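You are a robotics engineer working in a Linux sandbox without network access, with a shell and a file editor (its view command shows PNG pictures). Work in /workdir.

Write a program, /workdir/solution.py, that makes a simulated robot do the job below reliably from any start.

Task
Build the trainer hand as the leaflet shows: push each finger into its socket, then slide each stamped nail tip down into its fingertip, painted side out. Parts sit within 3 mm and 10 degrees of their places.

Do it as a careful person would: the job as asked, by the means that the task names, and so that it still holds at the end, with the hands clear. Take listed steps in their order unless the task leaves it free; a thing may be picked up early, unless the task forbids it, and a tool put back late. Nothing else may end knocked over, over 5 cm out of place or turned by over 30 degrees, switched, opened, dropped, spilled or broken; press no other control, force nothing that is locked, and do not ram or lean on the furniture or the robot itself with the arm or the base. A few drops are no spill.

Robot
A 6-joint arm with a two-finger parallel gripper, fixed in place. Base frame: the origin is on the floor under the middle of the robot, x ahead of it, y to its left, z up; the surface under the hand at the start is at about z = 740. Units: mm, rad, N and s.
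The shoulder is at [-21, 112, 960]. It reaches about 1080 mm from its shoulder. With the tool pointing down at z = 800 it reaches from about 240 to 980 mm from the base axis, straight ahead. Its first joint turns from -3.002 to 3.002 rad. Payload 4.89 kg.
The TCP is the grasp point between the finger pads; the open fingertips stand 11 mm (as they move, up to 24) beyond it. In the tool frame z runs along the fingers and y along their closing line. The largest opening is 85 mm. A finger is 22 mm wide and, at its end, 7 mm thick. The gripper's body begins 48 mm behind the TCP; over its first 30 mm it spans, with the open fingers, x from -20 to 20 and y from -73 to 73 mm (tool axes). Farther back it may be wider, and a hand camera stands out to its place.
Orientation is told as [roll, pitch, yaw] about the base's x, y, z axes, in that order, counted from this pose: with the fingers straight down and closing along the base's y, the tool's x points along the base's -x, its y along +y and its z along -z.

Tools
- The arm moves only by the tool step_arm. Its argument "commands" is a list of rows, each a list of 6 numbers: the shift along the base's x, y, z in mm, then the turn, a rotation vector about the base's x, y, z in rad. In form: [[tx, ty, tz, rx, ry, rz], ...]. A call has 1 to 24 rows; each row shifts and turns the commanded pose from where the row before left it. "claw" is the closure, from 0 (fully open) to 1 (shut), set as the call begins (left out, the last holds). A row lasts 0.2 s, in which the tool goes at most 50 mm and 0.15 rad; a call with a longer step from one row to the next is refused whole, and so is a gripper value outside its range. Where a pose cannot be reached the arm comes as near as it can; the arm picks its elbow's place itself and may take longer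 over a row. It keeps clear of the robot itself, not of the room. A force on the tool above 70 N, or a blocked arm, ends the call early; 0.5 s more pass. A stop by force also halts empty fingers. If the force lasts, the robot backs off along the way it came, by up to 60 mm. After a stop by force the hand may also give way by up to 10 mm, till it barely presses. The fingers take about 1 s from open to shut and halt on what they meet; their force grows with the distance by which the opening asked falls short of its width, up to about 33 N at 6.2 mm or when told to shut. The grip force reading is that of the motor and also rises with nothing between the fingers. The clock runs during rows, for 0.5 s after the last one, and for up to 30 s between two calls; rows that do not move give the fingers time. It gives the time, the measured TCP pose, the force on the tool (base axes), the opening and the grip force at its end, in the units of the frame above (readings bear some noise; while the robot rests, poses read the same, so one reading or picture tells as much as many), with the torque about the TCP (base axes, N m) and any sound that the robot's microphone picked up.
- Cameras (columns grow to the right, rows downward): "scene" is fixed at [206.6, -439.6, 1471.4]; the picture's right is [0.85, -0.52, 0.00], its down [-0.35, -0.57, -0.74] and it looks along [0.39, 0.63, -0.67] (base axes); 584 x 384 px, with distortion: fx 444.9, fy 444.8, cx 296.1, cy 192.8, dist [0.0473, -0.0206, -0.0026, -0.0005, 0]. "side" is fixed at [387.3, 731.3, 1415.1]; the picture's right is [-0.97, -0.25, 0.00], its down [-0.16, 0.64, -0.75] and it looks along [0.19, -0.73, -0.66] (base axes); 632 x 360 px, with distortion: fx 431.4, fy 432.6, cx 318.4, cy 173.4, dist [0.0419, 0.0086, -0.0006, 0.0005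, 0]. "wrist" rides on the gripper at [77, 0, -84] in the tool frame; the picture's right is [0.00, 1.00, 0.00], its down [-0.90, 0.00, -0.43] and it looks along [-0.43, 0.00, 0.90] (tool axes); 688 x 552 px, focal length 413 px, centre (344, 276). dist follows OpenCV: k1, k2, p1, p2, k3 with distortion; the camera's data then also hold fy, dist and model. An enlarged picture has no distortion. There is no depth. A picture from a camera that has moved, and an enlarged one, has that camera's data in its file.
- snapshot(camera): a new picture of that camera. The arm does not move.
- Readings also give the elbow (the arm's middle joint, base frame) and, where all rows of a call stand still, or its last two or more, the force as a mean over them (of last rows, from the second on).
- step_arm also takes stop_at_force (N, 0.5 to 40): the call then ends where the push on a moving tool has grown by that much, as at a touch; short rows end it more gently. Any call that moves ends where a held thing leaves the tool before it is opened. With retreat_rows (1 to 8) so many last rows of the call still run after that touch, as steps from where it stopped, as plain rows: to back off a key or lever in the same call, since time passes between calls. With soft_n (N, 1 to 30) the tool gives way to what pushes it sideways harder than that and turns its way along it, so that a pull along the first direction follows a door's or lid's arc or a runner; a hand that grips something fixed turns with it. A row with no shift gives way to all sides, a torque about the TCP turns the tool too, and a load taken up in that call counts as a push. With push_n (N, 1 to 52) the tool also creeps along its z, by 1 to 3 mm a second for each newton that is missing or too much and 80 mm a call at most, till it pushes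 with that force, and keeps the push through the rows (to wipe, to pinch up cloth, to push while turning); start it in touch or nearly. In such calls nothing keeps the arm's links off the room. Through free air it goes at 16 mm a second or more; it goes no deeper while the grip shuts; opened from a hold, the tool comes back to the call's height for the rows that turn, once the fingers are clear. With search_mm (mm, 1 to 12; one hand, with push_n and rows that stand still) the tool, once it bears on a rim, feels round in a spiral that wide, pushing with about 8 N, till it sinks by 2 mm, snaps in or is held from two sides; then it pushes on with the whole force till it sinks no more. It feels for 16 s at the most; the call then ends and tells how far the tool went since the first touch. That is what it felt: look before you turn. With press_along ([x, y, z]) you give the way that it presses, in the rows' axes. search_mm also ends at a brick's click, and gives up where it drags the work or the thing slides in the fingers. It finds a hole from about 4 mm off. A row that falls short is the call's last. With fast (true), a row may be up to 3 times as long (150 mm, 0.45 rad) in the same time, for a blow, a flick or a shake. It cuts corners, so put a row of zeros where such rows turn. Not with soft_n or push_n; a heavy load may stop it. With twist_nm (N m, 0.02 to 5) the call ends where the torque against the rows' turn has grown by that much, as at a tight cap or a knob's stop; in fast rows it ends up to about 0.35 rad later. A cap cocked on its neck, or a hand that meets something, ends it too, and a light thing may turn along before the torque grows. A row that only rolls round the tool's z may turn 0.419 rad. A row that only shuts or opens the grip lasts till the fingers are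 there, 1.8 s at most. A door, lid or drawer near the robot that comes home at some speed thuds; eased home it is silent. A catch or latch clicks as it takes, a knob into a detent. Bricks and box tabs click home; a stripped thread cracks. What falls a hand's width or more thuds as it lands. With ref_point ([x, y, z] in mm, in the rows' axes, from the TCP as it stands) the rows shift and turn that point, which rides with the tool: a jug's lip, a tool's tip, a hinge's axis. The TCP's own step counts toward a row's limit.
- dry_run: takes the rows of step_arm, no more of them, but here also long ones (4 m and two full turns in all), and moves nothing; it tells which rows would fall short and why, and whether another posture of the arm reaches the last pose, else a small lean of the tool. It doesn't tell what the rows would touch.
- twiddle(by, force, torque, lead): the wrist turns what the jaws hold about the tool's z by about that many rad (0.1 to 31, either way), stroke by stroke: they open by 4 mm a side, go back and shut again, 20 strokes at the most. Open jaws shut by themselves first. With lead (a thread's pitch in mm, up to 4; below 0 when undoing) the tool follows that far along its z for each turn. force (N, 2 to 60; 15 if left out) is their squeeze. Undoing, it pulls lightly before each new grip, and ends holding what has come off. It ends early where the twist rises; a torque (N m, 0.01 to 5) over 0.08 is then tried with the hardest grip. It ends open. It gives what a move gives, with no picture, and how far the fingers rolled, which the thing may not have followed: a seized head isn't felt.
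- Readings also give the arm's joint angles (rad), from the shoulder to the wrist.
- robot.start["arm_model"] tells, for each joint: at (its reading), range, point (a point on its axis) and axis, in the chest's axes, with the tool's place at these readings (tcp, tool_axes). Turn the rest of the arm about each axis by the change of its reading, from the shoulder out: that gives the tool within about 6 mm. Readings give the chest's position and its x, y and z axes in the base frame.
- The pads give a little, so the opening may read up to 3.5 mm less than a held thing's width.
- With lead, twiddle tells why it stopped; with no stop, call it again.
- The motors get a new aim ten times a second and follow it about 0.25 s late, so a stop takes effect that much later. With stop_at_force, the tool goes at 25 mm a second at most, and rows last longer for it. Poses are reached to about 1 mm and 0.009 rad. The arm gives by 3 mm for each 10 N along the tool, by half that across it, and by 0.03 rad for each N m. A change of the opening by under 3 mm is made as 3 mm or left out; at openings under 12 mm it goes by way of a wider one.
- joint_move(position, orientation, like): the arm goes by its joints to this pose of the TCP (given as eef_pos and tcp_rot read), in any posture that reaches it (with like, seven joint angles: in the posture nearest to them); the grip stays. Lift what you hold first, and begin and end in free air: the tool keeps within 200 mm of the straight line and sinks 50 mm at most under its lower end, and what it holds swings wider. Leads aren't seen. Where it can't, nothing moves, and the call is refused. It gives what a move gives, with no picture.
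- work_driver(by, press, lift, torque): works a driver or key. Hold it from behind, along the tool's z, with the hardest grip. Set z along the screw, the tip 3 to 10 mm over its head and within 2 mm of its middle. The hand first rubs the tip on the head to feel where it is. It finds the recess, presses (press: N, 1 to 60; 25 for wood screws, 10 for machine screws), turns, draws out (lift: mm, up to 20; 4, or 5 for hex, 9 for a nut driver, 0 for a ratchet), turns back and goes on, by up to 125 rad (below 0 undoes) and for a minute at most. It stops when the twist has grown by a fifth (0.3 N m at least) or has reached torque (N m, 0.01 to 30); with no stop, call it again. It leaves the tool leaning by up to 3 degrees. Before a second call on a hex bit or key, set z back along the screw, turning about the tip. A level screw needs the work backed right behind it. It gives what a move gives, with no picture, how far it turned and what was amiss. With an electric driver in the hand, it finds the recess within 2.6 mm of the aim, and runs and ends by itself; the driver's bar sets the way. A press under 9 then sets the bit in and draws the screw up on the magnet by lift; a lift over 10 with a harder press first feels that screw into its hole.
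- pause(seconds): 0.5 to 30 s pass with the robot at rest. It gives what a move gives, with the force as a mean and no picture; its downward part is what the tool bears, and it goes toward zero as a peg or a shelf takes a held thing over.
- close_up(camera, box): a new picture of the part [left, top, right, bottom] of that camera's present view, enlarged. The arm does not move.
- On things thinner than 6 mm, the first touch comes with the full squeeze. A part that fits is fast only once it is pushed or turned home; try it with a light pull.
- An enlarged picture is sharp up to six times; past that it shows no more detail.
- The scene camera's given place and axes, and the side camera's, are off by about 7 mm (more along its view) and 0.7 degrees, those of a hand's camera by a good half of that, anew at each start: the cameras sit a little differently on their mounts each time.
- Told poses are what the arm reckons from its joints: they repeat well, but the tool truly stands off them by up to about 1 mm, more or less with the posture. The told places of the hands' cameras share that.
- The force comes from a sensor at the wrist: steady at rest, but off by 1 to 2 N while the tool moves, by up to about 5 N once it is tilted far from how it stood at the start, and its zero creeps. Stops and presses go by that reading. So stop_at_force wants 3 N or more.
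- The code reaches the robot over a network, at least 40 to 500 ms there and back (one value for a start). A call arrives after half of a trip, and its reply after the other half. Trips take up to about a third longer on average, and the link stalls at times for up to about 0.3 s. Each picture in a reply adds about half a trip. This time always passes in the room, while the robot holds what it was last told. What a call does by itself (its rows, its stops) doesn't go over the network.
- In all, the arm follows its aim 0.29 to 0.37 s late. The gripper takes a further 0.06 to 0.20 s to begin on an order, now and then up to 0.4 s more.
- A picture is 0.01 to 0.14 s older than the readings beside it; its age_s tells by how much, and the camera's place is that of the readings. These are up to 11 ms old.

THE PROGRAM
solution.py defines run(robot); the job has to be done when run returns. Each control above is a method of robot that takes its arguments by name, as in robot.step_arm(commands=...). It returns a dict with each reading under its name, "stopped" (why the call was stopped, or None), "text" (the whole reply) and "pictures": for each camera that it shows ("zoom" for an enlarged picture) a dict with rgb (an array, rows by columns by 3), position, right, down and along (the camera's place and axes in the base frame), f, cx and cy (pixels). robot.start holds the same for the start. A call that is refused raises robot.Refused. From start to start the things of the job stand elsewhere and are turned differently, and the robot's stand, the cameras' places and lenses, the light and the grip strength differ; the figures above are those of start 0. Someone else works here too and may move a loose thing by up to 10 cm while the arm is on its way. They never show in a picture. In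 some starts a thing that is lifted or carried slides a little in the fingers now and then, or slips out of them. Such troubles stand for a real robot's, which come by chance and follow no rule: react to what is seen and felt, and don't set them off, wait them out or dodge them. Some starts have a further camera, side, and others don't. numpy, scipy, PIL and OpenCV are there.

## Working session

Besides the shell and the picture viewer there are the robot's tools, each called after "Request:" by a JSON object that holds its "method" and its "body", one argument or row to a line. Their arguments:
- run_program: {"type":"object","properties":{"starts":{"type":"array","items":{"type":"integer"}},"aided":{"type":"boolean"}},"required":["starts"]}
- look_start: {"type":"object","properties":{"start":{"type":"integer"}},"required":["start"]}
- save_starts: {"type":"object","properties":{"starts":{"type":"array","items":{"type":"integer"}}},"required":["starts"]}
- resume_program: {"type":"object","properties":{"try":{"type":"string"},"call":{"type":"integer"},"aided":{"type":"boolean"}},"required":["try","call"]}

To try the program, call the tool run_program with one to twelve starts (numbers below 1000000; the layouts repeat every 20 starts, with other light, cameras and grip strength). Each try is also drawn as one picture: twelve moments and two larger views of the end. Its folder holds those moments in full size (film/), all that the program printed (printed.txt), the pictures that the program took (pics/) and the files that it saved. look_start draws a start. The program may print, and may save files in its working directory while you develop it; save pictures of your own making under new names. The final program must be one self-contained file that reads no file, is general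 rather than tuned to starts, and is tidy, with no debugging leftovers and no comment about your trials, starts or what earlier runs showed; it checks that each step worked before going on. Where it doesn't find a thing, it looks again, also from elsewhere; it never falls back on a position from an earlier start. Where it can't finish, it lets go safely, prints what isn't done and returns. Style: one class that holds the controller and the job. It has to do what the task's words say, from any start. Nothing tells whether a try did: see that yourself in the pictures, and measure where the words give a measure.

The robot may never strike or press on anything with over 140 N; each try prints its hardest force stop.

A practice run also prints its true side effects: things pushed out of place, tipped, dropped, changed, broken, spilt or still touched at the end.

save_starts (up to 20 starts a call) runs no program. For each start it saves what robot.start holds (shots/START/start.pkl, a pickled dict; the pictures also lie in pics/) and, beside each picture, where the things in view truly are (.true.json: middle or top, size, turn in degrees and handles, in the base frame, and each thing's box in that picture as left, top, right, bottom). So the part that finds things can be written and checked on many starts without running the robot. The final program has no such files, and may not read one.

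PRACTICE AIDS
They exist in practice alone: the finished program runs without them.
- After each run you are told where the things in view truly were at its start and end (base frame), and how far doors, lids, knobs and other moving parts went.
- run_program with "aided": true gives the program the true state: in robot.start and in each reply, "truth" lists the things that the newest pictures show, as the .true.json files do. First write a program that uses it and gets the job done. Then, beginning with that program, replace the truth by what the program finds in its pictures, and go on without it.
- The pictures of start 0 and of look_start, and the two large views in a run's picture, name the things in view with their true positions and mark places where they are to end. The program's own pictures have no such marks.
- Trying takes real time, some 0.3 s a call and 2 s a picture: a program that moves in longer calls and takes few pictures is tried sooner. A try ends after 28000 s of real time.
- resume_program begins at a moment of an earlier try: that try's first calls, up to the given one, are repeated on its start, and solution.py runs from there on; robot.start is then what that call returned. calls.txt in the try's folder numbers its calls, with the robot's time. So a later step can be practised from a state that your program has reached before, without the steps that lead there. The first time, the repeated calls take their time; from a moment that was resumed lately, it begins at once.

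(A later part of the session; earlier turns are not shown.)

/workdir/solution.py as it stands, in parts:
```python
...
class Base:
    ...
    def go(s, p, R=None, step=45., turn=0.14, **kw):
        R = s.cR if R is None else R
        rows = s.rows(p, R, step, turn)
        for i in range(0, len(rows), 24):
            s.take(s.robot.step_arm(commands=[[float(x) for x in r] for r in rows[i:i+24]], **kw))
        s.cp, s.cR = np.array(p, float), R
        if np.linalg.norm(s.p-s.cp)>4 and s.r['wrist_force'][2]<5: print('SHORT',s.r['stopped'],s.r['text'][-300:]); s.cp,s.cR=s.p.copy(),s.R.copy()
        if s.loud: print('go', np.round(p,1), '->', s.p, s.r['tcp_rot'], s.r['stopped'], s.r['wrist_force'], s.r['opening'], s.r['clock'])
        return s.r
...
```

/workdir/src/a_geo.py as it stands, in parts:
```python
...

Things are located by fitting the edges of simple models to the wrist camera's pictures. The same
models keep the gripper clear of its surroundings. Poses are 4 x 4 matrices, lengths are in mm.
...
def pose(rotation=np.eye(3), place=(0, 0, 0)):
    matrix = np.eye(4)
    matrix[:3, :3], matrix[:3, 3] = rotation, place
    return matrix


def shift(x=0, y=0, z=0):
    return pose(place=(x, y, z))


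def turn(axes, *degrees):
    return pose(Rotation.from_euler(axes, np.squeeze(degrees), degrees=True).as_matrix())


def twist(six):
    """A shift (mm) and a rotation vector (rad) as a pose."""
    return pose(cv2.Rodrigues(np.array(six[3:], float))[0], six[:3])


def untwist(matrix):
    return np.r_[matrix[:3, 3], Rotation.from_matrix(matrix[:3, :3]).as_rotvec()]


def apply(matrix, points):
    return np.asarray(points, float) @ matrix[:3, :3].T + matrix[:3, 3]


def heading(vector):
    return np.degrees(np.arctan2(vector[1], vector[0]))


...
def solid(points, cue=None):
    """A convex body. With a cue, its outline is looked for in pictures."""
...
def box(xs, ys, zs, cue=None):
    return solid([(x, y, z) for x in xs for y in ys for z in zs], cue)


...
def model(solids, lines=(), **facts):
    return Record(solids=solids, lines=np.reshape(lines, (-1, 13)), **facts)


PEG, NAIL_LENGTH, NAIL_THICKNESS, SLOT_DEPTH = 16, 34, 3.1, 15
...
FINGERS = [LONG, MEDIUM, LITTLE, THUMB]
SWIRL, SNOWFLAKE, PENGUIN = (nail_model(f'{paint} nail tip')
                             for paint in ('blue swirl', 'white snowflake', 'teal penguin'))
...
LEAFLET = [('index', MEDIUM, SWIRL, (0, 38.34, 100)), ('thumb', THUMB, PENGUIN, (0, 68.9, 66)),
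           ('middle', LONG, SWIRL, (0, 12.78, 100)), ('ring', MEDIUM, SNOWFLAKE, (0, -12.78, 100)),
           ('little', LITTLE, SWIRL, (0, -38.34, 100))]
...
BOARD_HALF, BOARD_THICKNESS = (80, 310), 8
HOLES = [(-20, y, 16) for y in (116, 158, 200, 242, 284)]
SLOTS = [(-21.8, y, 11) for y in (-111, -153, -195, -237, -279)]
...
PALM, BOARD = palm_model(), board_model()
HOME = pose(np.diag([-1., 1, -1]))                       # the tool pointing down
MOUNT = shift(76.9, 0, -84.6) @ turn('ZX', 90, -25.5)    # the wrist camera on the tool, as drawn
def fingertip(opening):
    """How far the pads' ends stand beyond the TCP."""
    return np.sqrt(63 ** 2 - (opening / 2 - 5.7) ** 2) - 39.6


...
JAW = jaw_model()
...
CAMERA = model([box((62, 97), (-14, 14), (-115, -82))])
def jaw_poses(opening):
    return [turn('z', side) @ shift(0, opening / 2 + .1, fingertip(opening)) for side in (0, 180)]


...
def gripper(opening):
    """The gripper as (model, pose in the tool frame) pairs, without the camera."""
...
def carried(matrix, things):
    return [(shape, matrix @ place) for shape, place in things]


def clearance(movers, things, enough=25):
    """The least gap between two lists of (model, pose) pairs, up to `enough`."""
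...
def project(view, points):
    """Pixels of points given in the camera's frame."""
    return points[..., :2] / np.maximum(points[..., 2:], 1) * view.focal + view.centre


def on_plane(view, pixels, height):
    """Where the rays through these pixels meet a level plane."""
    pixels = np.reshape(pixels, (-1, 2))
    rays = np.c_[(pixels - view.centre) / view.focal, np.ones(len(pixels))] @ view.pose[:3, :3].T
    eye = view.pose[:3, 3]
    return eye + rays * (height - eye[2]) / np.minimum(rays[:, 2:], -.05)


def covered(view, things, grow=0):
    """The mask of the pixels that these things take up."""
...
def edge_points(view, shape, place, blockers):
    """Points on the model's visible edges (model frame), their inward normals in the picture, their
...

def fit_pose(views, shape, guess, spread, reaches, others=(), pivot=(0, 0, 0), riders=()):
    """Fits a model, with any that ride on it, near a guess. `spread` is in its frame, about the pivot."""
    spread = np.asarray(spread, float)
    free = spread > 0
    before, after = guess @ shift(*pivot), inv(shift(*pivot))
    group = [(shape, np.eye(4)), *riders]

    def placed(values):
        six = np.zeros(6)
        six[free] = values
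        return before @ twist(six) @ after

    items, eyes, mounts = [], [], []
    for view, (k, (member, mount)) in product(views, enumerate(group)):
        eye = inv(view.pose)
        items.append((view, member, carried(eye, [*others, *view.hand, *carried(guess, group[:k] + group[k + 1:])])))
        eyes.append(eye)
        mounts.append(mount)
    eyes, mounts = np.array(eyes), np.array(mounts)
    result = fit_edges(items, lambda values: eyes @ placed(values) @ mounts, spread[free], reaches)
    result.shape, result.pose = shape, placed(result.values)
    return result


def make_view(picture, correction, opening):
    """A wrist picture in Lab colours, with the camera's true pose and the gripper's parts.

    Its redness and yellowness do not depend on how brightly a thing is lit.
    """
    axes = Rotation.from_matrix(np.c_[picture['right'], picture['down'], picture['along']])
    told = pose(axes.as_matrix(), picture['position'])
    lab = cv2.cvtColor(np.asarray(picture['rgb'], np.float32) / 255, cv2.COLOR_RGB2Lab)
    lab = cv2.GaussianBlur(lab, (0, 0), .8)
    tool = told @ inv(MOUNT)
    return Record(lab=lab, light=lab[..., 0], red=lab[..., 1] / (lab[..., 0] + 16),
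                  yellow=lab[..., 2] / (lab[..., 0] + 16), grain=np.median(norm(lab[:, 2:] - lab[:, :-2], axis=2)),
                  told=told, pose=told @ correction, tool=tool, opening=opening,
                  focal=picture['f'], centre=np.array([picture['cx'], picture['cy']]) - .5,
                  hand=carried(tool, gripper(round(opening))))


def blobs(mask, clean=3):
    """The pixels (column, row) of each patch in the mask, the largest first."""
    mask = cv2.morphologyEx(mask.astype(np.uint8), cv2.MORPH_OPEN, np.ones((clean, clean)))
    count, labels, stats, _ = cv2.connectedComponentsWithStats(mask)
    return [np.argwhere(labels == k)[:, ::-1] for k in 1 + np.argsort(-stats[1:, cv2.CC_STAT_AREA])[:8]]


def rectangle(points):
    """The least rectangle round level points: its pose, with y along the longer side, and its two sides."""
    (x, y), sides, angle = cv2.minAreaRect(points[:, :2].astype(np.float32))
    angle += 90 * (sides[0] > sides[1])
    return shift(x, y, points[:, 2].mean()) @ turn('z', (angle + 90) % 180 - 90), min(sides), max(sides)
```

View /workdir/w/m.png

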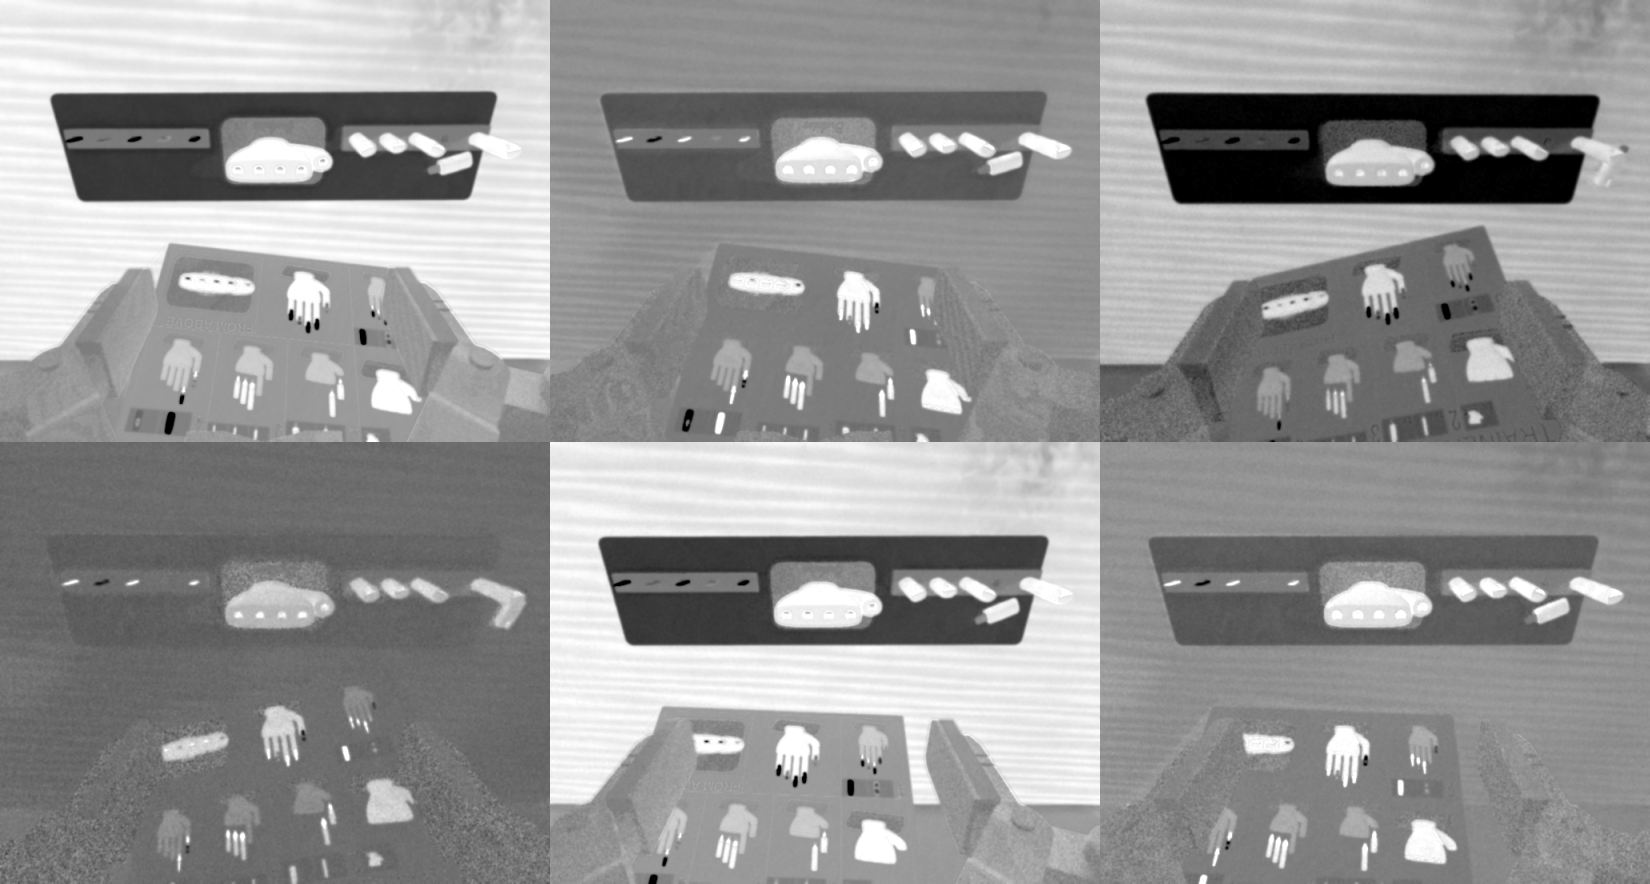

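```bash
cd /workdir; python - <<'E'
s=open('src/a_geo.py').read()
s=s.replace('''def make_view(picture, correction, opening):''','''def make_view(picture, correction, opening, tint=(0, 0)):''')
s=s.replace('''    Its redness and yellowness do not depend on how brightly a thing is lit.
''','''    Its redness and yellowness count from `tint` and do not depend on how brightly a thing is lit.
''')
s=s.replace('''red=lab[..., 1] / (lab[..., 0] + 16),
                  yellow=lab[..., 2] / (lab[..., 0] + 16), grain=np.median(norm(lab[:, 2:] - lab[:, :-2], axis=2)),
''','''red=lab[..., 1] / (lab[..., 0] + 16) - tint[0],
                  yellow=lab[..., 2] / (lab[..., 0] + 16) - tint[1],
                  grain=np.median(norm(lab[:, 2:] - lab[:, :-2], axis=2)),
''')
open('src/a_geo.py','w').write(s)
E
cat > src/b_job.py <<'E'


def skin(view):
    return (view.red > .07) & (view.yellow > -.15) & (view.light > 22)


def paint_at(view, place, others=()):
    """The nail tip whose paint shows where a tip at this pose would have it, or None."""
    face = covered(view, [(model([box((-1.5, -1), (-3.5, 3.5), (26, 33))]), place)])
    face &= ~covered(view, [*others, *view.hand], 1)
    if face.sum() < 12:
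        return None
    red, yellow = np.median(view.red[face]), np.percentile(view.yellow[face], 70)
    if red > .2 and np.median(view.yellow[face]) < -.6:
        return SWIRL
    if red < -.17:
        return PENGUIN
    return SNOWFLAKE if -.36 < yellow < -.1 else None


# ---------------------------------------------------------------- the robot and its job

TABLE_HEIGHT = 740                      # roughly; the board's height is measured
FOCAL, PICTURE = 413, np.array([688, 552])
YAW_LIMIT = 130                         # keeps the last joint off its ends all over the table
OPENINGS, CLAWS = (0, 8.2, 17.2, 24.1, 38.3, 59.1, 77.2, 85.1), (1, .9, .8, .72, .55, .3, .1, 0)
REST = [0] * 6
GOOD = .42                              # the least match of a model that is really there
TRIES = 6


class HandBuilder:
    """Drives the arm and builds the hand. A step that fails raises RuntimeError and is tried anew."""

    def __init__(self, robot):
        self.robot = robot
        self.correction = np.eye(4)     # the wrist camera's true pose in its told one
        self.calibrated = False
        self.bias, self.pictures = np.zeros(3), 0   # the camera's told place less the arm's reading
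        self.tint = np.zeros(2)         # the table's redness and yellowness
        self.board = self.palm = None
        self.furniture = []             # (model, pose) of table and leaflet
        self.loose = []                 # parts that are yet to be fitted
        self.seated = {}                # (place, is a nail tip) -> (model, pose on the palm)
        self.held = None                # a part, with its pose in the tool frame as `grip`
        self.note(robot.start)

    # ------------------------------------------------------------ moving

    def note(self, reply):
        self.reply, self.opening = reply, reply['opening']
        self.tool = pose(Rotation.from_euler('xyz', reply['tcp_rot']).as_matrix(), reply['eef_pos'] + self.bias) @ HOME

    def step(self, rows, **options):
        """Runs rows of step_arm and tells why they were stopped, if so."""
        for first in range(0, len(rows), 24):
            self.note(self.robot.step_arm(commands=np.array(rows[first:first + 24], float).tolist(), **options))
            if self.reply['stopped']:
                break
        return self.reply['stopped']

    @staticmethod
    def path(poses, stride=45, swing=8):
        """Poses at short steps through the given ones. The yaw never goes by way of 180 degrees."""
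        result = [poses[0]]
        for ends in zip(poses, poses[1:]):
            start, end = (np.r_[p[:3, 3], Rotation.from_matrix((p @ HOME)[:3, :3]).as_euler('ZYX', degrees=True)]
                          for p in ends)
            count = int(np.ceil(max(norm((end - start)[:3]) / stride, norm((end - start)[3:]) / swing)))
            result += [shift(*at[:3]) @ turn('ZYX', *at[3:]) @ HOME for at in np.linspace(start, end, count + 1)[1:]]
        return result

    def rows(self, targets, stride=45, swing=8):
        poses = self.path([self.tool, *targets], stride, swing)
        return [np.r_[b[:3, 3] - a[:3, 3], untwist(b @ inv(a))[3:]] for a, b in zip(poses, poses[1:])]

    def move(self, *targets, opening=None):
        """Goes straight through the poses and comes to rest."""
        options = {} if opening is None else {'claw': float(np.interp(opening, OPENINGS, CLAWS))}
        stopped = self.step(self.rows(targets) + [REST] * 2, **options)
        miss = untwist(inv(targets[-1]) @ self.tool)
        if norm(miss[:3]) > 5 or norm(miss[3:]) > .05:
            raise RuntimeError(f'the arm did not get there ({stopped})')

    def set_jaws(self, opening):
        self.step([REST], claw=float(np.interp(opening, OPENINGS, CLAWS)))
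        self.step([REST])

    def feel(self, way, strides, force):
        """Advances along `way` by these steps until the force rises. Tells whether it did."""
        return bool(self.step([np.r_[np.multiply(way, stride), 0, 0, 0] for stride in strides], stop_at_force=force))

    def things(self, without=None):
        """All that is known to stand about, as (model, pose) pairs."""
        things = self.furniture + [(part.shape, part.pose) for part in self.loose if part is not without]
        if self.board is not None:
            things.append((BOARD, self.board))
        if self.palm is not None:
            things += [(PALM, self.palm), *carried(self.palm, self.seated.values())]
        return things

    def load(self):
        return [(self.held.shape, self.held.grip)] if self.held else []

    def room(self, tool, opening, things, load=()):
        """The gap that the gripper would have at this pose."""
        return clearance(carried(tool, [*gripper(round(opening)), (CAMERA, np.eye(4)), *load]), things)

    def route(self, target, opening):
        """Up as far as needed, across, and down to the target."""
        things = self.things()
        for lift in range(0, 400, 30):
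            height = max(self.tool[2, 3], target[2, 3]) + lift
            above = [shift(z=height - end[2, 3]) @ end for end in (self.tool, target)]
            if all(self.room(at, opening, things, self.load()) > 14 for at in self.path(above, 30, 15)):
                return [*above, target]
        raise RuntimeError('there is no clear way')

    def travel(self, target, opening=None):
        """Goes clear of everything to the target. The jaws take the new opening on the way."""
        up, *rest = self.route(target, max(self.opening, opening or 0))
        if opening is not None and opening > self.opening + 3 and self.room(self.tool, opening, self.things()) < 10:
            self.move(up)
        self.move(up, *rest, opening=opening)

    def reachable(self, *targets):
        above = shift(z=max(0, targets[0][2, 3] + 150 - self.tool[2, 3])) @ self.tool
        rows = self.rows([above, shift(z=150) @ targets[0], *targets], 1000, 45)
        try:
            return 'row' not in str(self.robot.dry_run(commands=np.array(rows).tolist()).get('would fall short'))
        except self.robot.Refused:
            return False

    # ------------------------------------------------------------ seeing

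    def picture(self, points=None, margin=0):
        """A wrist picture, enlarged about the points if there are any."""
        if points is None:
            picture = self.robot.snapshot(camera='wrist')['pictures']['wrist']
        else:
            seen = apply(inv(self.tool @ MOUNT @ self.correction), np.reshape(points, (-1, 3)))
            pixels = seen[:, :2] / seen[:, 2:] * FOCAL + PICTURE / 2
            size = np.ptp(pixels, axis=0) + 2 * margin * FOCAL / seen[:, 2].min()
            half = PICTURE / 2 * np.clip((size / PICTURE).max(), 1 / 6, 1)
            middle = np.clip((pixels.min(0) + pixels.max(0)) / 2, half, PICTURE - half)
            picture = self.robot.close_up(camera='wrist', box=[*(middle - half).tolist(), *(middle + half).tolist()])
            picture = picture['pictures']['zoom']
        view = make_view(picture, self.correction, self.opening, self.tint)
        self.pictures += 1
        self.bias = self.bias + (view.tool[:3, 3] - self.tool[:3, 3]) / self.pictures
        self.tool = view.tool
        return view

    def look(self, target, back, up, half=None, yaw=0, aside=0):
        """Looks down at the target from so far back, up and to the left of it; from higher if that is safer."""
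        things = self.things()
        for rise in range(0, 400, 25):
            tool = shift(*target) @ turn('z', yaw) @ shift(-back, aside, up + rise) @ HOME @ inv(shift(*MOUNT[:3, 3]))
            if self.room(tool, 85, things, self.load()) > 18:
                break
        self.travel(tool, None if self.held else 85)
        if half is None:
            return self.picture()
        return self.picture(apply(shift(*target) @ turn('z', yaw), [(0, -half, 0), (0, half, 0)]))

    def board_yaw(self):
        return heading(self.board[:, 0])

    def find_board(self):
        """Finds the blue board and returns a picture of all of it."""
        height = TABLE_HEIGHT + BOARD_THICKNESS if self.board is None else self.board[2, 3]
        spots = [] if self.board is None else [self.board[:2, 3]]
        self.board = self.palm = None
        self.move(shift(z=max(0, height + 380 - self.tool[2, 3])) @ self.tool)
        for spot in spots + [(620, 50), (620, 350), (620, -300), (820, 0), (420, 0)]:
            for _ in range(3):
                view = self.look((*spot, height), 100, 490)
                if not self.calibrated:
                    self.aim_camera([view])
                clear = ~covered(view, view.hand, 6)
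                patches = blobs(clear & (view.yellow < np.median(view.yellow[clear]) - .3) & (view.light > 25))
                if not patches or len(patches[0]) < 2000:
                    break
                pixels = np.vstack([patch for patch in patches if len(patch) > len(patches[0]) / 6])
                guess, width, length = rectangle(on_plane(view, pixels, height))
                if norm(guess[:2, 3] - spot) < 40 and abs(length - 620) < 90 and abs(width - 160) < 40:
                    level_seen = view.pose[2, 3] - (view.pose[2, 3] - height) * 620 / length
                    guess = rectangle(on_plane(view, pixels, level_seen))[0]
                    found = fit_pose([view], BOARD, guess, (3, 3, 4, 0, 0, .01), (12, 5, 3))
                    if found.match > GOOD:
                        self.board = found.pose
                        return view
                spot = guess[:2, 3]
        raise RuntimeError('the board is not to be seen')

    def find_furniture(self, view):
        """Takes the table's tint, and finds the leaflet that leans behind the board."""
        table = self.board @ shift(z=-BOARD_THICKNESS)
        strip = covered(view, [(model([box((-160, -95), (-300, 300), (-1, 0))]), table)])
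        tint = np.array([np.median(view.red[strip]), np.median(view.yellow[strip])])
        self.tint, view.red, view.yellow = self.tint + tint, view.red - tint[0], view.yellow - tint[1]
        self.furniture = [(model([box((-900, 900), (-1200, 1200), (-60, 0))]), table)]
        behind = covered(view, [(model([box((92, 290), (-450, 450), (-1, 0))]), table)]) & ~covered(view, view.hand, 3)
        patches = blobs(behind & (view.yellow < -.1), 7)
        if patches and len(patches[0]) > 1000:
            foot = on_plane(view, cv2.convexHull(patches[0].astype(np.int32)), table[2, 3])
            up = table[:3, :3] @ (135, 0, 265)
            self.furniture.append((model([solid(np.vstack([foot, foot + up, foot + up * (2, 2, 0)]))]), np.eye(4)))

    def find_palm(self, view):
        """Finds the palm by its black base, in a picture from high above and then from nearer."""
        self.palm = None
        riders = list(self.seated.values())
        clear = ~covered(view, view.hand + self.furniture[1:], 5)
        dark = clear & (view.light < .5 * np.median(view.light)) & (abs(view.red) < .12) & (view.yellow > -.5)
        for patch in blobs(dark)[:3]:
            guess, width, length = rectangle(on_plane(view, patch, self.board[2, 3] + 12))
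            if not 120 < length < 190:
                continue
            found = max((fit_pose([view], PALM, guess @ shift(x, 0, -12) @ turn('z', yaw) @ shift(y=-5),
                                  (5, 5, 3, 0, 0, .04), (15, 5, 2.5), riders=riders)
                         for x in {0, (100 - width) / 2} for yaw in (0, 180)), key=lambda fit: fit.support)
            if found.match > GOOD - .1:
                self.palm = found.pose
                return
        raise RuntimeError('the palm is not to be seen')

    def aim_camera(self, pad_views, palm_views=()):
        """Finds how the camera sits on its mount, from the pads and from the palm seen from several sides."""
        jaws = [(view, jaw) for view in pad_views for jaw in jaw_poses(view.opening)]
        items = [(view, JAW, []) for view, _ in jaws] + [(view, PALM, carried(inv(view.pose), view.hand))
                                                         for view in palm_views]

        def placing(values):
            correction = self.correction @ twist(values[:6])
            return ([inv(MOUNT @ correction) @ jaw for _, jaw in jaws]
                    + [inv(view.told @ correction) @ palm(values) for view in palm_views])

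        def palm(values):
            return self.palm @ twist([*values[6:9], 0, 0, values[9]])

        if palm_views:
            found = fit_edges(items, placing, [1] * 3 + [.005] * 3 + [1, 1, 1, 1e-2], (4, 2, 1, .5, .5))
            self.palm = palm(found.values)
        else:
            found = fit_edges(items, placing, [3] * 3 + [.005] * 3, (11, 4, 1.5, .8))
        self.correction = self.correction @ twist(found.values[:6])
        for view in [*pad_views, *palm_views]:
            view.pose = view.told @ self.correction
        return found.match

    def measure_palm(self, overview):
        """Looks at the palm from three sides. The first time, this also calibrates the camera."""
        top, yaw = apply(self.palm, (0, 10, 60)), self.board_yaw()
        views = [self.look(top, 45, 230, 100, yaw + side) for side in (0, 90, -90)]
        found = fit_pose(views, PALM, self.palm, (3, 3, 3, 0, 0, .02), (9, 3, 1.5, .8), riders=self.seated.values())
        self.palm = found.pose
        if not self.calibrated:
            self.set_jaws(20)
            pads = self.picture(apply(self.tool, list(product((-11, 11), (-17, 17), (-14, 23)))), 3)
            found.match = self.aim_camera([overview, pads], views)
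        if found.match < GOOD:
            raise RuntimeError('the palm does not look as it should')
        self.calibrated = True
        self.board = fit_pose([overview, *views], BOARD, self.board, (2, 2, 2, 0, 0, .004), (6, 2, 1),
                              self.things()[len(self.furniture) + len(self.loose) + 1:]).pose

    def missing(self):
        """The parts that are neither fitted nor found."""
        shapes = [shape for _, finger, nail, _ in LEAFLET for shape in (finger, nail)]
        for shape in [part.shape for part in self.loose] + [shape for shape, _ in (*self.seated.values(), *self.load())]:
            if any(shape is other for other in shapes):
                shapes.pop([other is shape for other in shapes].index(True))
        return shapes

    def standing_finger(self, views, hole, shapes):
        """The finger that stands in this hole of the rack, with its pose, or None."""
        foot, others = self.board @ shift(*hole[:2]), self.things()
        if skin(views[0])[covered(views[0], [(model([box((-4, 4), (-4, 4), (20, 55))]), foot)])].mean() < .7:
            return None

        def best(choices):
            return max((fit_pose(views, shape, foot @ turn('z', yaw), (.8, .8, .8, 0, 0, .17), (3, 1.2), others)
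                        for shape, yaw in choices), key=lambda fit: fit.support)

        shape = best(product(shapes, (-30, 30, 90, 180))).shape
        found = best(product([shape], range(0, 360, 24)))
        found = fit_pose(views, shape, found.pose, (.5, .5, .5, 0, 0, .08), (1.5, .8), others)
        return Record(shape=shape, pose=found.pose, upright=True) if found.match > GOOD else None

    def survey_fingers(self):
        middle, yaw = apply(self.board, (-20, 200, 55)), self.board_yaw()
        views = [self.look(middle, 150, 250, 125, yaw), self.look(middle, 30, 260, 125, yaw)]
        for hole in HOLES:
            shapes = [shape for shape in FINGERS if any(shape is other for other in self.missing())]
            part = shapes and self.standing_finger(views, hole, shapes)
            if part:
                self.loose.append(part)

    def survey_nails(self):
        view = self.look(apply(self.board, (-22, -195, 20)), 190, 210, 110, self.board_yaw())
        for x, y, _ in SLOTS:
            place = self.board @ shift(x, y)
            found = fit_pose([view], SWIRL, place, (.3, .6, .3, 0, .03, 0), (2.5, 1), self.things())
            shape = paint_at(view, found.pose)
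            if shape and found.match > GOOD - .1:
                self.loose.append(Record(shape=shape, pose=place, upright=True))

    def support_under(self, point):
        on_board = (abs(apply(inv(self.board), point)[:2]) < BOARD_HALF).all()
        return self.board[2, 3] - (0 if on_board else BOARD_THICKNESS)

    def stray_patches(self, view, others):
        """The points, at a lying finger's height, of each skin-coloured patch that nothing known accounts for."""
        hiding = [thing for thing in others if thing[0] is not BOARD and thing[0] is not self.furniture[0][0]]
        patches = [on_plane(view, patch, self.board[2, 3] + 8)
                   for patch in blobs(skin(view) & ~covered(view, hiding + view.hand + carried(view.tool, self.load()), 2.5), 5)]
        return [patch for patch in patches if 9 < rectangle(patch)[1] < 45 and 15 < rectangle(patch)[2] < 115]

    def lying_finger(self, near, shapes, others):
        """Looks closely at a finger that lies near this point. Returns it with its pose, or None."""
        yaw = self.board_yaw()
        views = [self.look(near, 15, 240, 85, yaw)]
        patches = [patch for patch in self.stray_patches(views[0], others) if norm(patch.mean(0) - near) < 55]
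        if not patches:
            return None
        axis = rectangle(patches[0])[0] @ turn('z', 90)
        middle = axis[:3, 3]
        behind = apply(inv(self.board), middle)[0] > -20
        views.append(self.look(middle, 15 if behind else 90, 240, 70, yaw, aside=90))
        axis[2, 3] = self.support_under(middle)

        def fit(shape, guess, spread, reaches):
            return fit_pose(views, shape, guess, spread, reaches, others, (0, 0, shape.top / 2))

        found = max((fit(shape, axis @ turn('z', way) @ shift(z=shape.half[0]) @ turn('YZ', 90, roll)
                         @ shift(z=-(shape.top + PEG) / 2), (2.5, 2.5, 4, .09, .09, 0), (12, 4, 1.5))
                     for shape, way, roll in product(shapes, (0, 180), (0, 90, 180, 270))), key=lambda fit: fit.support)
        found = fit(found.shape, found.pose, (1, 1, 1, .03, .03, .1), (3, 1.5, .8))
        return Record(shape=found.shape, pose=found.pose, upright=False) if found.match > GOOD else None

    def survey_strays(self, overview):
        """Searches the table for fingers that are not in the rack."""
        outlooks = [None, (0, 200, 30, 380), (0, 0, 200, 380), (0, 350, 150, 380), (60, 100, -40, 400),
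                    (-150, 100, 30, 450), (0, -200, 30, 400)]
        for outlook in outlooks:
            if all(shape.nail for shape in self.missing()):
                return
            view = self.look(apply(self.board, (*outlook[:2], 0)), *outlook[2:], yaw=self.board_yaw()) if outlook else overview
            for patch in self.stray_patches(view, self.things())[:3]:
                shapes = [shape for shape in FINGERS if any(shape is other for other in self.missing())]
                part = shapes and self.lying_finger(patch.mean(0), shapes, self.things())
                if part:
                    self.loose.append(part)

    def survey(self):
        """Finds everything afresh."""
        self.loose = []
        overview = self.find_board()
        self.find_furniture(overview)
        self.find_palm(overview)
        self.measure_palm(overview)
        if any(shape.nail for shape in self.missing()):
            self.survey_nails()
        if not all(shape.nail for shape in self.missing()):
            self.survey_fingers()
            self.survey_strays(overview)

    # ------------------------------------------------------------ taking and placing

    def grasp(self, part, tool, width):
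        """Moves the open jaws in along their length, shuts them on the part and checks its width."""
        way = tool[:3, 2]
        self.move(shift(*way * -((tool[:3, 3] - self.tool[:3, 3]) @ way)) @ tool)
        distance = (tool[:3, 3] - self.tool[:3, 3]) @ way
        count = int(np.ceil(distance / 4))
        if self.feel(way, [distance / count] * count, 8):
            self.move(shift(*way * -distance) @ self.tool)
            raise RuntimeError(f'the jaws met something on their way to the {part.shape.name}')
        self.set_jaws(0)
        self.loose = [other for other in self.loose if other is not part]
        if abs(self.opening - width) > min(4, .45 * width):
            self.set_jaws(min(85, max(self.opening, width) + 10))
            self.move(shift(*way * -distance) @ self.tool)
            raise RuntimeError(f'the jaws missed the {part.shape.name}')
        actual, part.grip = inv(self.tool) @ part.pose, inv(tool) @ part.pose
        part.grip[[0, 2], 3] = actual[[0, 2], 3]
        part.width, self.held = self.opening, part

    def check_grip(self, view):
        """Measures how the part sits between the pads, where it may have slid or turned."""
        part = self.held
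        if self.opening < part.width / 2:
            self.held = None
            raise RuntimeError(f'the {part.shape.name} slipped out of the jaws')
        pads = shift(z=fingertip(self.opening) - 8)
        item = [(view, part.shape, carried(inv(view.pose), view.hand))]
        eye = inv(view.pose) @ view.tool

        def slid(values):
            return pads @ twist([values[0], values[1], values[2], values[3], values[4], values[5]]) @ inv(pads) @ part.grip

        near, far = (fit_edges(item, lambda values: [eye @ slid(values)], spread, reaches) for spread, reaches in
                     [((.5, .1, .5, .003, .01, .01), (2, 1, .6)), ((3, .1, 4, .003, .1, .01), (12, 4, 1.5, .6))])
        found = far if far.match > near.match + .06 else near
        if found.match < GOOD - .1:
            raise RuntimeError(f'the {part.shape.name} does not sit in the jaws as it should')
        part.grip = slid(found.values)

    def insert(self, seat):
        """Lowers the held part into its hole, and pushes it home. Tells whether it got there."""
        part, down = self.held, (0, 0, -1)

        def off_seat():
            return (self.tool @ part.grip)[:3, 3] - seat[:3, 3]

        self.move(shift(z=part.shape.depth + 11) @ seat @ inv(part.grip))
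        for count, height in enumerate((7, 4, 2), 1):
            error = off_seat()
            self.step([np.r_[-error[:2] / count, part.shape.depth + height - error[2], 0, 0, 0], REST])
        for aside in (0, .6, -1.2):
            self.step([np.r_[aside * seat[:3, 0], 0, 0, 0]]) if aside else None
            self.feel(down, [1] * 6 + [2] * 5 + [.7] * 9, 6)
            if off_seat()[2] < part.shape.depth - 5:
                break
            self.step([[0, 0, part.shape.depth + 2 - off_seat()[2], 0, 0, 0]])
        else:
            return False
        for force in (8, 12):
            self.feel(down, [.6] * int(min(24, max(0, off_seat()[2]) / .6 + 12)), force)
            if off_seat()[2] < 1:
                break
        return True

    def release(self, gap=12):
        """Opens the jaws a little, draws them off the part, and returns it."""
        part, self.held = self.held, None
        part.pose = self.tool @ part.grip
        self.set_jaws(min(85, self.opening + gap))
        self.move(self.tool @ shift(z=-part.shape.held_length - 15))
        return part

    @staticmethod
    def within_limit(*tools):
        return all(abs(heading(tool[:3, 1]) - 90 + 360 * (heading(tool[:3, 1]) < -90)) < YAW_LIMIT for tool in tools)

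    def grasp_from_above(self, part, seat):
        """The tool's pose, in an upright part's frame, with room both where the part is and at its seat.

        The camera is best on the outer side, where no taller finger hides the seat.
        """
        shape, things = part.shape, self.things(part)
        width = 2 * shape.half[0]
        outer = -90 if apply(inv(self.palm), seat[:3, 3])[1] > 25 else 90
        choices = []
        for side, offset in product((outer, -outer), (0, 2, 4)):
            grasp = shift(z=shape.top - shape.held_length + fingertip(width)) @ turn('z', side) @ HOME @ shift(offset)
            if self.within_limit(part.pose @ grasp, seat @ grasp):
                room = min(self.room(place @ grasp, width + 14, things) for place in (part.pose, seat))
                choices.append((min(room, 3.5) - (side != outer) - offset / 10, room, grasp))
        if not choices or max(choices, key=lambda choice: choice[0])[1] < 1:
            raise RuntimeError(f'there is no room to take the {shape.name}')
        return max(choices, key=lambda choice: choice[0])[2]

    def take_upright(self, part, seat):
        shape = part.shape
        grasp = self.grasp_from_above(part, seat)
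        self.travel(shift(z=shape.held_length + 12) @ part.pose @ grasp, 2 * shape.half[0] + 14)
        view = self.picture(apply(part.pose, [(0, 0, shape.top), (0, 0, shape.top - 45)]), 14)
        spread = (.5, .7, .3, 0, .03, .02) if shape.nail else (.8, .8, .3, 0, 0, .06)
        found = fit_pose([view], shape, part.pose, spread, (3, 1.2, .6), self.things(part))
        if found.match < GOOD:
            raise RuntimeError(f'the {shape.name} is no longer where it was')
        lean = found.pose[:3, 2] * (shape.top - shape.held_length / 2)
        part.pose = shift(*found.pose[:3, 3] + lean * (1, 1, 0)) @ turn('z', heading(found.pose[:, 0]))
        self.grasp(part, part.pose @ grasp, 2 * shape.half[0])
        self.move(shift(z=shape.depth + 20) @ self.tool)

    # ------------------------------------------------------------ standing a lying finger up

    @staticmethod
    def axis_of(part):
        """A level frame at the middle of a lying finger's body, with x towards its tip."""
        return shift(*apply(part.pose, (0, 0, (part.shape.top + PEG) / 2))) @ turn('z', heading(part.pose[:, 2]))

    def just_above(self, tool, width, height):
        """The tool's pose, raised or lowered until its pads, shut to this width, end at this height."""
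        lowest = min(apply(tool @ jaw, JAW.solids[0].corners)[:, 2].min() for jaw in jaw_poses(width))
        return shift(z=height - lowest) @ tool

    def lying_grasp(self, part, along, yaw, pitch):
        """A grasp of a lying finger: the tool's pose, the width between the jaws, and the room they have."""
        shape, axis = part.shape, self.axis_of(part)
        endwise = yaw % 180 == 90
        width = shape.top if endwise else 2 * np.interp(abs(part.pose[2, 0]), (0, 1), shape.half)
        tool = axis @ shift(along) @ turn('ZY', yaw, pitch) @ HOME @ shift(z=-fingertip(width) + 3)
        floor = max(axis[2, 3] - shape.half[0] - 1, self.support_under(axis[:3, 3]))
        tool = self.just_above(tool, width, floor + 2)
        things = self.things(part)[1:]
        if self.support_under(axis[:3, 3]) == self.board[2, 3]:
            things = [(model(BOARD.solids[1:]) if shape is BOARD else shape, place) for shape, place in things]
        room = min(self.room(tool @ shift(z=-back), min(85, width + 14), things) for back in (0, 20, 40))
        return Record(tool=tool, width=width, room=min(room, self.room(shift(z=40) @ tool, width, things)))

    def slanted_grasp(self, part):
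        """The grasp from which a quarter turn of the wrist stands the finger up, if there is room for it."""
        grasp = self.lying_grasp(part, -5, 0, 45)
        if grasp.room > 6 and self.within_limit(grasp.tool) and self.reachable(grasp.tool):
            return grasp
        return None

    def take_lying(self, part, grasp):
        self.travel(grasp.tool @ shift(z=-40), min(85, grasp.width + 14))
        view = self.picture(apply(part.pose, [(0, 0, 0), (0, 0, part.shape.top)]), 16)
        found = fit_pose([view], part.shape, part.pose, (.8, .8, .8, .02, .02, .03), (3, 1.2, .6), self.things(part),
                         (0, 0, part.shape.top / 2))
        if found.match < GOOD:
            raise RuntimeError(f'the {part.shape.name} is no longer where it was')
        drift = (self.axis_of(found) - self.axis_of(part))[:3, 3] * (1, 1, 0)
        part.pose = shift(*drift) @ part.pose
        self.grasp(part, shift(*drift) @ grasp.tool, grasp.width)
        self.move(shift(z=45) @ self.tool)

    def lay_out(self, part):
        """Lays a finger down again in front of the board, where the slanted grasp has room."""
        shape, axis = part.shape, self.axis_of(part)
        reach = (shape.top - PEG) / 2 - 10
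        ways = [(along, yaw, pitch) for along in (0, reach, -reach) for yaw in (0, 180) for pitch in (0, 20, -20, 40, -40)]
        if shape.top < 74:
            ways += [(-PEG / 2, yaw, pitch) for yaw in (90, -90) for pitch in (0, 20, -20)]
        grasps = [(self.lying_grasp(part, *way), abs(way[2]) / 10 + abs(way[0]) / 20) for way in ways]
        grasps.sort(key=lambda pair: pair[1] - min(pair[0].room, 7))
        height = self.board[2, 3] - BOARD_THICKNESS + shape.half[0]
        for (grasp, _), (y, yaw) in product(grasps, product((200, 60, -150), (90, -90, 45, -45))):
            spot = shift(*apply(self.board, (-150, y, 0))[:2], height) @ turn('z', self.board_yaw() + yaw)
            laid, tool = Record(shape=shape, pose=spot @ inv(axis) @ part.pose), spot @ inv(axis) @ grasp.tool
            if (grasp.room > 1.5 and self.within_limit(grasp.tool, tool) and self.lying_grasp(laid, -5, 0, 45).room > 6
                    and self.room(tool, 85, self.things(part)[1:]) > 10 and self.reachable(grasp.tool, tool)):
                break
        else:
            raise RuntimeError(f'there is no room to take the {shape.name}')
        self.take_lying(part, grasp)
        self.travel(shift(z=25) @ tool)
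        self.feel((0, 0, -1), [4] * 5 + [1] * 6, 5)
        self.loose.append(self.release())

    def stand_up(self, part):
        """Stands a lying finger in a free hole of the rack, from where it can be taken from above."""
        shape = part.shape
        for _ in range(3):
            grasp = self.slanted_grasp(part)
            if grasp:
                break
            self.lay_out(part)
            seen = self.lying_finger(self.axis_of(part)[:3, 3], [shape], self.things(part))
            if not seen:
                raise RuntimeError(f'the {shape.name} is not where it was laid')
            part.pose = seen.pose
        else:
            raise RuntimeError(f'the {shape.name} cannot be stood up')
        grip, things = inv(grasp.tool) @ part.pose, self.things(part)
        seats = {hole: self.upright_in(hole, grip) for hole in HOLES
                 if all(norm(other.pose[:3, 3] - apply(self.board, (*hole[:2], 0))) > 10 for other in self.loose)}
        hole = max(seats, key=lambda hole: self.room(seats[hole] @ inv(grip), grasp.width + 14, things[1:]))
        self.take_lying(part, grasp)
        self.travel(shift(z=PEG + 30) @ seats[hole] @ inv(part.grip))
        view = self.picture([apply(self.board, hole), *apply(self.tool @ part.grip, [(0, 0, 0), (0, 0, shape.top)])], 25)
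        self.check_grip(view)
        found = fit_pose([view], BOARD, self.board, (.7, .7, .3, 0, 0, 0), (3, 1.2),
                         [thing for thing in things if thing[0] is not BOARD] + carried(self.tool, self.load()))
        if found.match < GOOD:
            raise RuntimeError('the board is no longer where it was')
        if not self.insert(shift(*found.pose[:3, 3] - self.board[:3, 3]) @ self.upright_in(hole, part.grip)):
            raise RuntimeError(f'the {shape.name} does not go into the rack')
        self.release()
        middle = apply(self.board, (*hole[:2], shape.top / 2))
        views = [self.look(middle, 110, 200, 60, self.board_yaw()), self.look(middle, 10, 220, 50, self.board_yaw())]
        part = self.standing_finger(views, hole, [shape])
        if not part:
            raise RuntimeError(f'the {shape.name} does not stand in the rack')
        self.loose.append(part)
        return part

    def upright_in(self, hole, grip):
        """The pose in this hole of a finger held aslant, with the tool coming from the front."""
        return self.board @ shift(*hole[:2]) @ turn('z', -heading(inv(grip)[:, 2]))

    # ------------------------------------------------------------ the job

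    def seat_of(self, place, shape):
        """The pose of a part that is home in this place."""
        if shape.nail:
            finger, on_palm = self.seated[place, False]
            return self.palm @ on_palm @ shift(finger.wall - NAIL_THICKNESS / 2 - .15, 0, finger.top - SLOT_DEPTH)
        return self.palm @ shift(*next(row[3] for row in LEAFLET if row[0] == place)) @ shift(z=-PEG)

    def sight_seat(self, view, place, shape):
        """Measures the socket, or the fingertip, that is about to take the held part."""
        load = carried(self.tool, self.load())
        if not shape.nail:
            found = fit_pose([view], PALM, self.palm, (1, 1, .3, 0, 0, .008), (4, 1.5, .6), load,
                             (0, 0, 100), self.seated.values())
            if found.match < GOOD:
                raise RuntimeError('the palm is no longer where it was')
            self.palm = found.pose
            return
        finger, on_palm = self.seated[place, False]
        others = load + carried(self.palm, [thing for key, thing in self.seated.items() if key != (place, False)])
        found = fit_pose([view], finger, self.palm @ on_palm, (.7, .7, .2, 0, 0, .03), (2.5, 1, .5, .4), others)
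        if found.match < GOOD:
            raise RuntimeError(f'the {place} finger is no longer where it was')
        self.seated[place, False] = finger, inv(self.palm) @ found.pose

    def fit_part(self, place, shape):
        """Takes a part of this shape, pushes it home in its place, and checks that it sits there."""
        parts = [part for part in self.loose if part.shape is shape]
        if not parts:
            raise RuntimeError(f'no {shape.name} is to be seen')
        part = parts[0] if parts[0].upright else self.stand_up(parts[0])
        self.take_upright(part, self.seat_of(place, shape))
        seat = self.seat_of(place, shape)
        self.travel(shift(z=shape.depth + (25 if shape.nail else 35)) @ seat @ inv(part.grip))
        view = self.picture([apply(seat, (0, 0, shape.depth)), apply(self.tool @ part.grip, (0, 0, shape.top))],
                            11 if shape.nail else 18)
        self.check_grip(view)
        self.sight_seat(view, place, shape)
        seat = self.seat_of(place, shape)
        if not self.insert(seat):
            raise RuntimeError(f'the {shape.name} does not go in')
        self.release()
        view = self.picture(apply(seat, [(0, 0, shape.depth), (0, 0, shape.top)]), 14)
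        found = fit_pose([view], shape, seat, (.3, .2, 1.5, 0, .01, .04), (4, 1.5, .6), self.things())
        if found.match < GOOD or abs(found.pose[2, 3] - seat[2, 3]) > 1.8:
            raise RuntimeError(f'the {shape.name} does not sit in its place')
        self.seated[place, shape.nail] = shape, inv(self.palm) @ seat

    def let_go(self):
        """Rises clear, and sets down whatever is still held."""
        self.move(shift(z=40) @ self.tool)
        if self.held and self.opening > self.held.width / 2:
            self.travel(shift(z=self.held.shape.depth + 25) @ self.held.pose @ inv(self.held.grip))
            self.insert(self.held.pose)
            self.release()
        self.held = None

    def run(self):
        steps = [(row[0], row[column]) for column in (1, 2) for row in LEAFLET]
        surveyed = False
        for place, shape in steps:
            for _ in range(TRIES):
                try:
                    if not surveyed:
                        self.survey()
                    surveyed = True
                    self.fit_part(place, shape)
                    break
                except (RuntimeError, self.robot.Refused) as trouble:
                    print(f'{place}, {shape.name}: {trouble}')
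                    surveyed = False
                    self.let_go()
            else:
                break
        self.move(shift(z=100) @ self.tool)
        for place, shape in steps:
            if (place, shape.nail) not in self.seated:
                print(f'Not done: {shape.name} ({place})')


def run(robot):
    HandBuilder(robot).run()
E
cat > src/z_dev.py <<'E'


# ======== development only ========
import pickle as _pk, time as _t, sys as _sys
_log = open('log.txt', 'w'); _views = []; _t0 = _t.time(); _B = []
np.set_printoptions(precision=2, suppress=True, linewidth=200)
def _say(*a): print(f'[{_B[0].reply["clock"]:.0f}]' if _B else '', *a, file=_log, flush=True)
_mv = make_view
def make_view(picture, correction, opening, tint=(0, 0)):
    v = _mv(picture, correction, opening, tint); v.id = len(_views); _views.append(v); v.rgb = picture['rgb']; v.marks = {}
    _pk.dump(dict(picture, opening=opening, m=untwist(correction), tint=tuple(tint), rgb=cv2.imencode('.png', picture['rgb'])[1]), open(f'v{v.id:03d}.pkl', 'wb'))
    _say('picture', v.id, _sys._getframe(2).f_code.co_name, v.tool[:3, 3])
    for old in _views[:-12]:
        if hasattr(old, 'lab') and old.id not in _keep: _flush(old); del old.lab, old.red, old.yellow, old.light, old.rgb
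    return v
_keep = set()
def _flush(v):
    im = v.rgb[:, :, ::-1].copy()
    for uv, ok in v.marks.values():
        for a, b in uv: cv2.circle(im, (int(a * 16), int(b * 16)), 12, (0, 255, 0) if ok else (0, 0, 255), -1, cv2.LINE_AA, 4)
    cv2.imwrite(f'o{v.id:03d}.jpg', im)
_fe = fit_edges
def fit_edges(items, placing, spread, reaches):
    r = _fe(items, placing, spread, reaches)
    f = _sys._getframe(1)
    while f.f_code.co_name in ('fit_pose', '<genexpr>', 'fit', 'best'):
        many = many or f.f_code.co_name == '<genexpr>' if 'many' in dir() else f.f_code.co_name == '<genexpr>'
        f = f.f_back
    who = f.f_code.co_name
    if 'many' in dir() and many and who != 'check_grip': return r
    _say('   fit', who, getattr(items[0][1], 'name', ''), sorted({i[0].id for i in items}), r.values * np.where(np.array(spread) < .19, 57.3, 1) if who != 'check_grip' else r.values * [1, 1, 1, 57.3, 57.3, 57.3], round(float(r.match), 2), round(float(r.support)))
    for k, ((v, sh, bl), M) in enumerate(zip(items, placing(r.values))):
        P = edge_points(v, sh, M, bl)[0]
        v.marks[who, k, len(v.marks) if who.startswith(('stand', 'survey')) else 0] = project(v, apply(M, P))[::2], r.match > GOOD
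    return r
def _wrap(name, after):
    old = getattr(HandBuilder, name)
    def new(self, *a, **k):
        r = old(self, *a, **k); after(self, r, *a, **k); return r
    setattr(HandBuilder, name, new)
_wrap('feel', lambda s, r, way, strides, force: _say('   feel', force, s.reply['stopped'], s.tool[:3, 3], s.reply['wrist_force'], s.opening, 'foot', (s.tool @ s.held.grip)[:3, 3] if s.held else ''))
_wrap('grasp', lambda s, r, part, tool, width: _say('grasped', part.shape.name, s.opening, round(width, 1), (inv(tool) @ s.tool)[:3, 3]))
_wrap('insert', lambda s, r, seat: _say('insert', r, seat[:3, 3], (s.tool @ s.held.grip)[:3, 3] - seat[:3, 3]))
_wrap('find_board', lambda s, r: _keep.add(r.id))
_wrap('survey', lambda s, r: _say('survey', s.board[:3, 3], round(s.board_yaw(), 2), s.palm[:3, 3], round(heading(s.palm[:, 0]), 2), untwist(s.correction) * [1, 1, 1, 1e3, 1e3, 1e3], [(p.shape.name[:6], p.pose[:3, 3].round().tolist(), round(heading(p.pose[:, 0 if p.upright else 2]))) for p in s.loose]))
_wrap('fit_part', lambda s, r, place, shape: _say('== DONE', place, shape.name))
_print = print
def print(*a, **k):
    _print(*a, **k)
    if 'file' not in k: _say('!!', *a)
def run(robot):
    b = HandBuilder(robot); _B.append(b)
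    try: b.run()
    finally:
        for v in _views:
            if hasattr(v, 'rgb'): _flush(v)
        _print('clock', b.reply['clock'], 'real', round(_t.time() - _t0), 'cpu', round(_t.process_time()), 'pictures', len(_views))
E
cat > build.py <<'E'
import sys
s=open('/workdir/src/a_geo.py').read()+open('/workdir/src/b_job.py').read()
open('/workdir/w/clean.py','w').write(s)
if 'final' not in sys.argv: s+=open('/workdir/src/z_dev.py').read()
open('/workdir/solution.py','w').write(s); compile(s,'solution.py','exec')
E
python build.py; python -m pyflakes w/clean.py 2>&1 | head
```

```text
python3.13: No module named pyflakes
```

Request:
{"method": "run_program", "body": {
  "starts": [3]
}}

```text
start 3: the program crashed; ended at 133 s after 75 calls; force stops 0; side effects: none; picture: runs/012_start3/film.png
truly, at the start (base frame, mm): trainer long finger middle [575.0, 464.0, 798.0], turned -76.0 degrees; trainer thumb middle [615.0, 440.0, 758.0], turned -162.0 degrees; trainer medium finger middle [575.0, 380.0, 791.0], turned -112.0 degrees; trainer little finger middle [575.0, 338.0, 784.0], turned -82.0 degrees; trainer medium finger middle [575.0, 296.0, 791.0], turned -65.0 degrees; blue swirl nail tip middle [573.0, 69.0, 765.0], turned -90.0 degrees; white snowflake nail tip middle [573.0, 27.0, 765.0], turned -90.0 degrees; blue swirl nail tip middle [573.0, -15.0, 765.0], turned -90.0 degrees; teal penguin nail tip middle [573.0, -57.0, 765.0], turned -90.0 degrees; blue swirl nail tip middle [573.0, -99.0, 765.0], turned -90.0 degrees; trainer palm middle [595.0, 181.0, 798.0], turned -90.0 degrees; blue parts board middle [595.0, 180.0, 752.0], turned -90.0 degrees; trainer hand leaflet middle [877.0, 197.0, 873.0], turned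 -98.0 degrees
truly, at the end (base frame, mm): trainer long finger middle [575.0, 464.0, 798.0], turned -76.0 degrees; trainer thumb middle [615.0, 440.0, 758.0], turned -162.0 degrees; trainer medium finger middle [575.0, 380.0, 791.0], turned -112.0 degrees; trainer little finger middle [575.0, 338.0, 784.0], turned -82.0 degrees; trainer medium finger middle [595.0, 214.0, 875.0], turned -92.0 degrees; blue swirl nail tip middle [573.0, 69.0, 765.0], turned -90.0 degrees; white snowflake nail tip middle [573.0, 27.0, 765.0], turned -90.0 degrees; blue swirl nail tip middle [573.0, -15.0, 765.0], turned -90.0 degrees; teal penguin nail tip middle [573.0, -57.0, 765.0], turned -90.0 degrees; blue swirl nail tip middle [573.0, -99.0, 765.0], turned -90.0 degrees; wrist cushion middle [459.0, 853.0, 759.0], turned -88.0 degrees; brass leg middle [395.0, 870.0, 782.0], turned 90.0 degrees; walnut bridge middle [536.0, 910.0, 756.0], turned -89.0 degrees; bamboo tray middle [510.0, 910.0, 751.0], turned -90.0 degrees; wrist cushion middle [459.0, 967.0, 759.0], turned -92.0 degrees
index, medium finger: the medium finger does not sit in its place
index, medium finger: the arm did not get there (None)
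clock 132.7 real 187 cpu 7 pictures 27
Traceback (most recent call last):
  File "solution.py", line 1120, in run
    self.survey()
    ~~~~~~~~~~~^^
  File "solution.py", line 1176, in new
    r = old(self, *a, **k); after(self, r, *a, **k); return r
  File "solution.py", line 834, in survey
    self.survey_strays(overview)
    ~~~~~~~~~~~~~~~~~~^^^^^^^^^^
  File "solution.py", line 819, in survey_strays
    part = shapes and self.lying_finger(patch.mean(0), shapes, self.things())
                      ~~~~~~~~~~~~~~~~~^^^^^^^^^^^^^^^^^^^^^^^^^^^^^^^^^^^^^^
  File "solution.py", line 790, in lying_finger
    views = [self.look(near, 15, 240, 85, yaw)]
             ~~~~~~~~~^^^^^^^^^^^^^^^^^^^^^^^^
  File "solution.py", line 628, in look
    self.travel(tool, None if self.held else 85)
    ~~~~~~~~~~~^^^^^^^^^^^^^^^^^^^^^^^^^^^^^^^^^
  File "solution.py", line 591, in travel
    self.move(up, *rest, opening=opening)
    ~~~~~~~~~^^^^^^^^^^^^^^^^^^^^^^^^^^^^
  File "solution.py", line 550, in move
    raise RuntimeError(f'the arm did not get there ({stopped})')
RuntimeError: the arm did not get there (None)

During handling of the above exception, another exception occurred:

Traceback (most recent call last):
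  File "solution.py", line 1190, in run
    try: b.run()
         ~~~~~^^
  File "solution.py", line 1127, in run
    self.let_go()
    ~~~~~~~~~~~^^
  File "solution.py", line 1106, in let_go
    self.move(shift(z=40) @ self.tool)
    ~~~~~~~~~^^^^^^^^^^^^^^^^^^^^^^^^^
  File "solution.py", line 550, in move
    raise RuntimeError(f'the arm did not get there ({stopped})')
RuntimeError: the arm did not get there (None)
```

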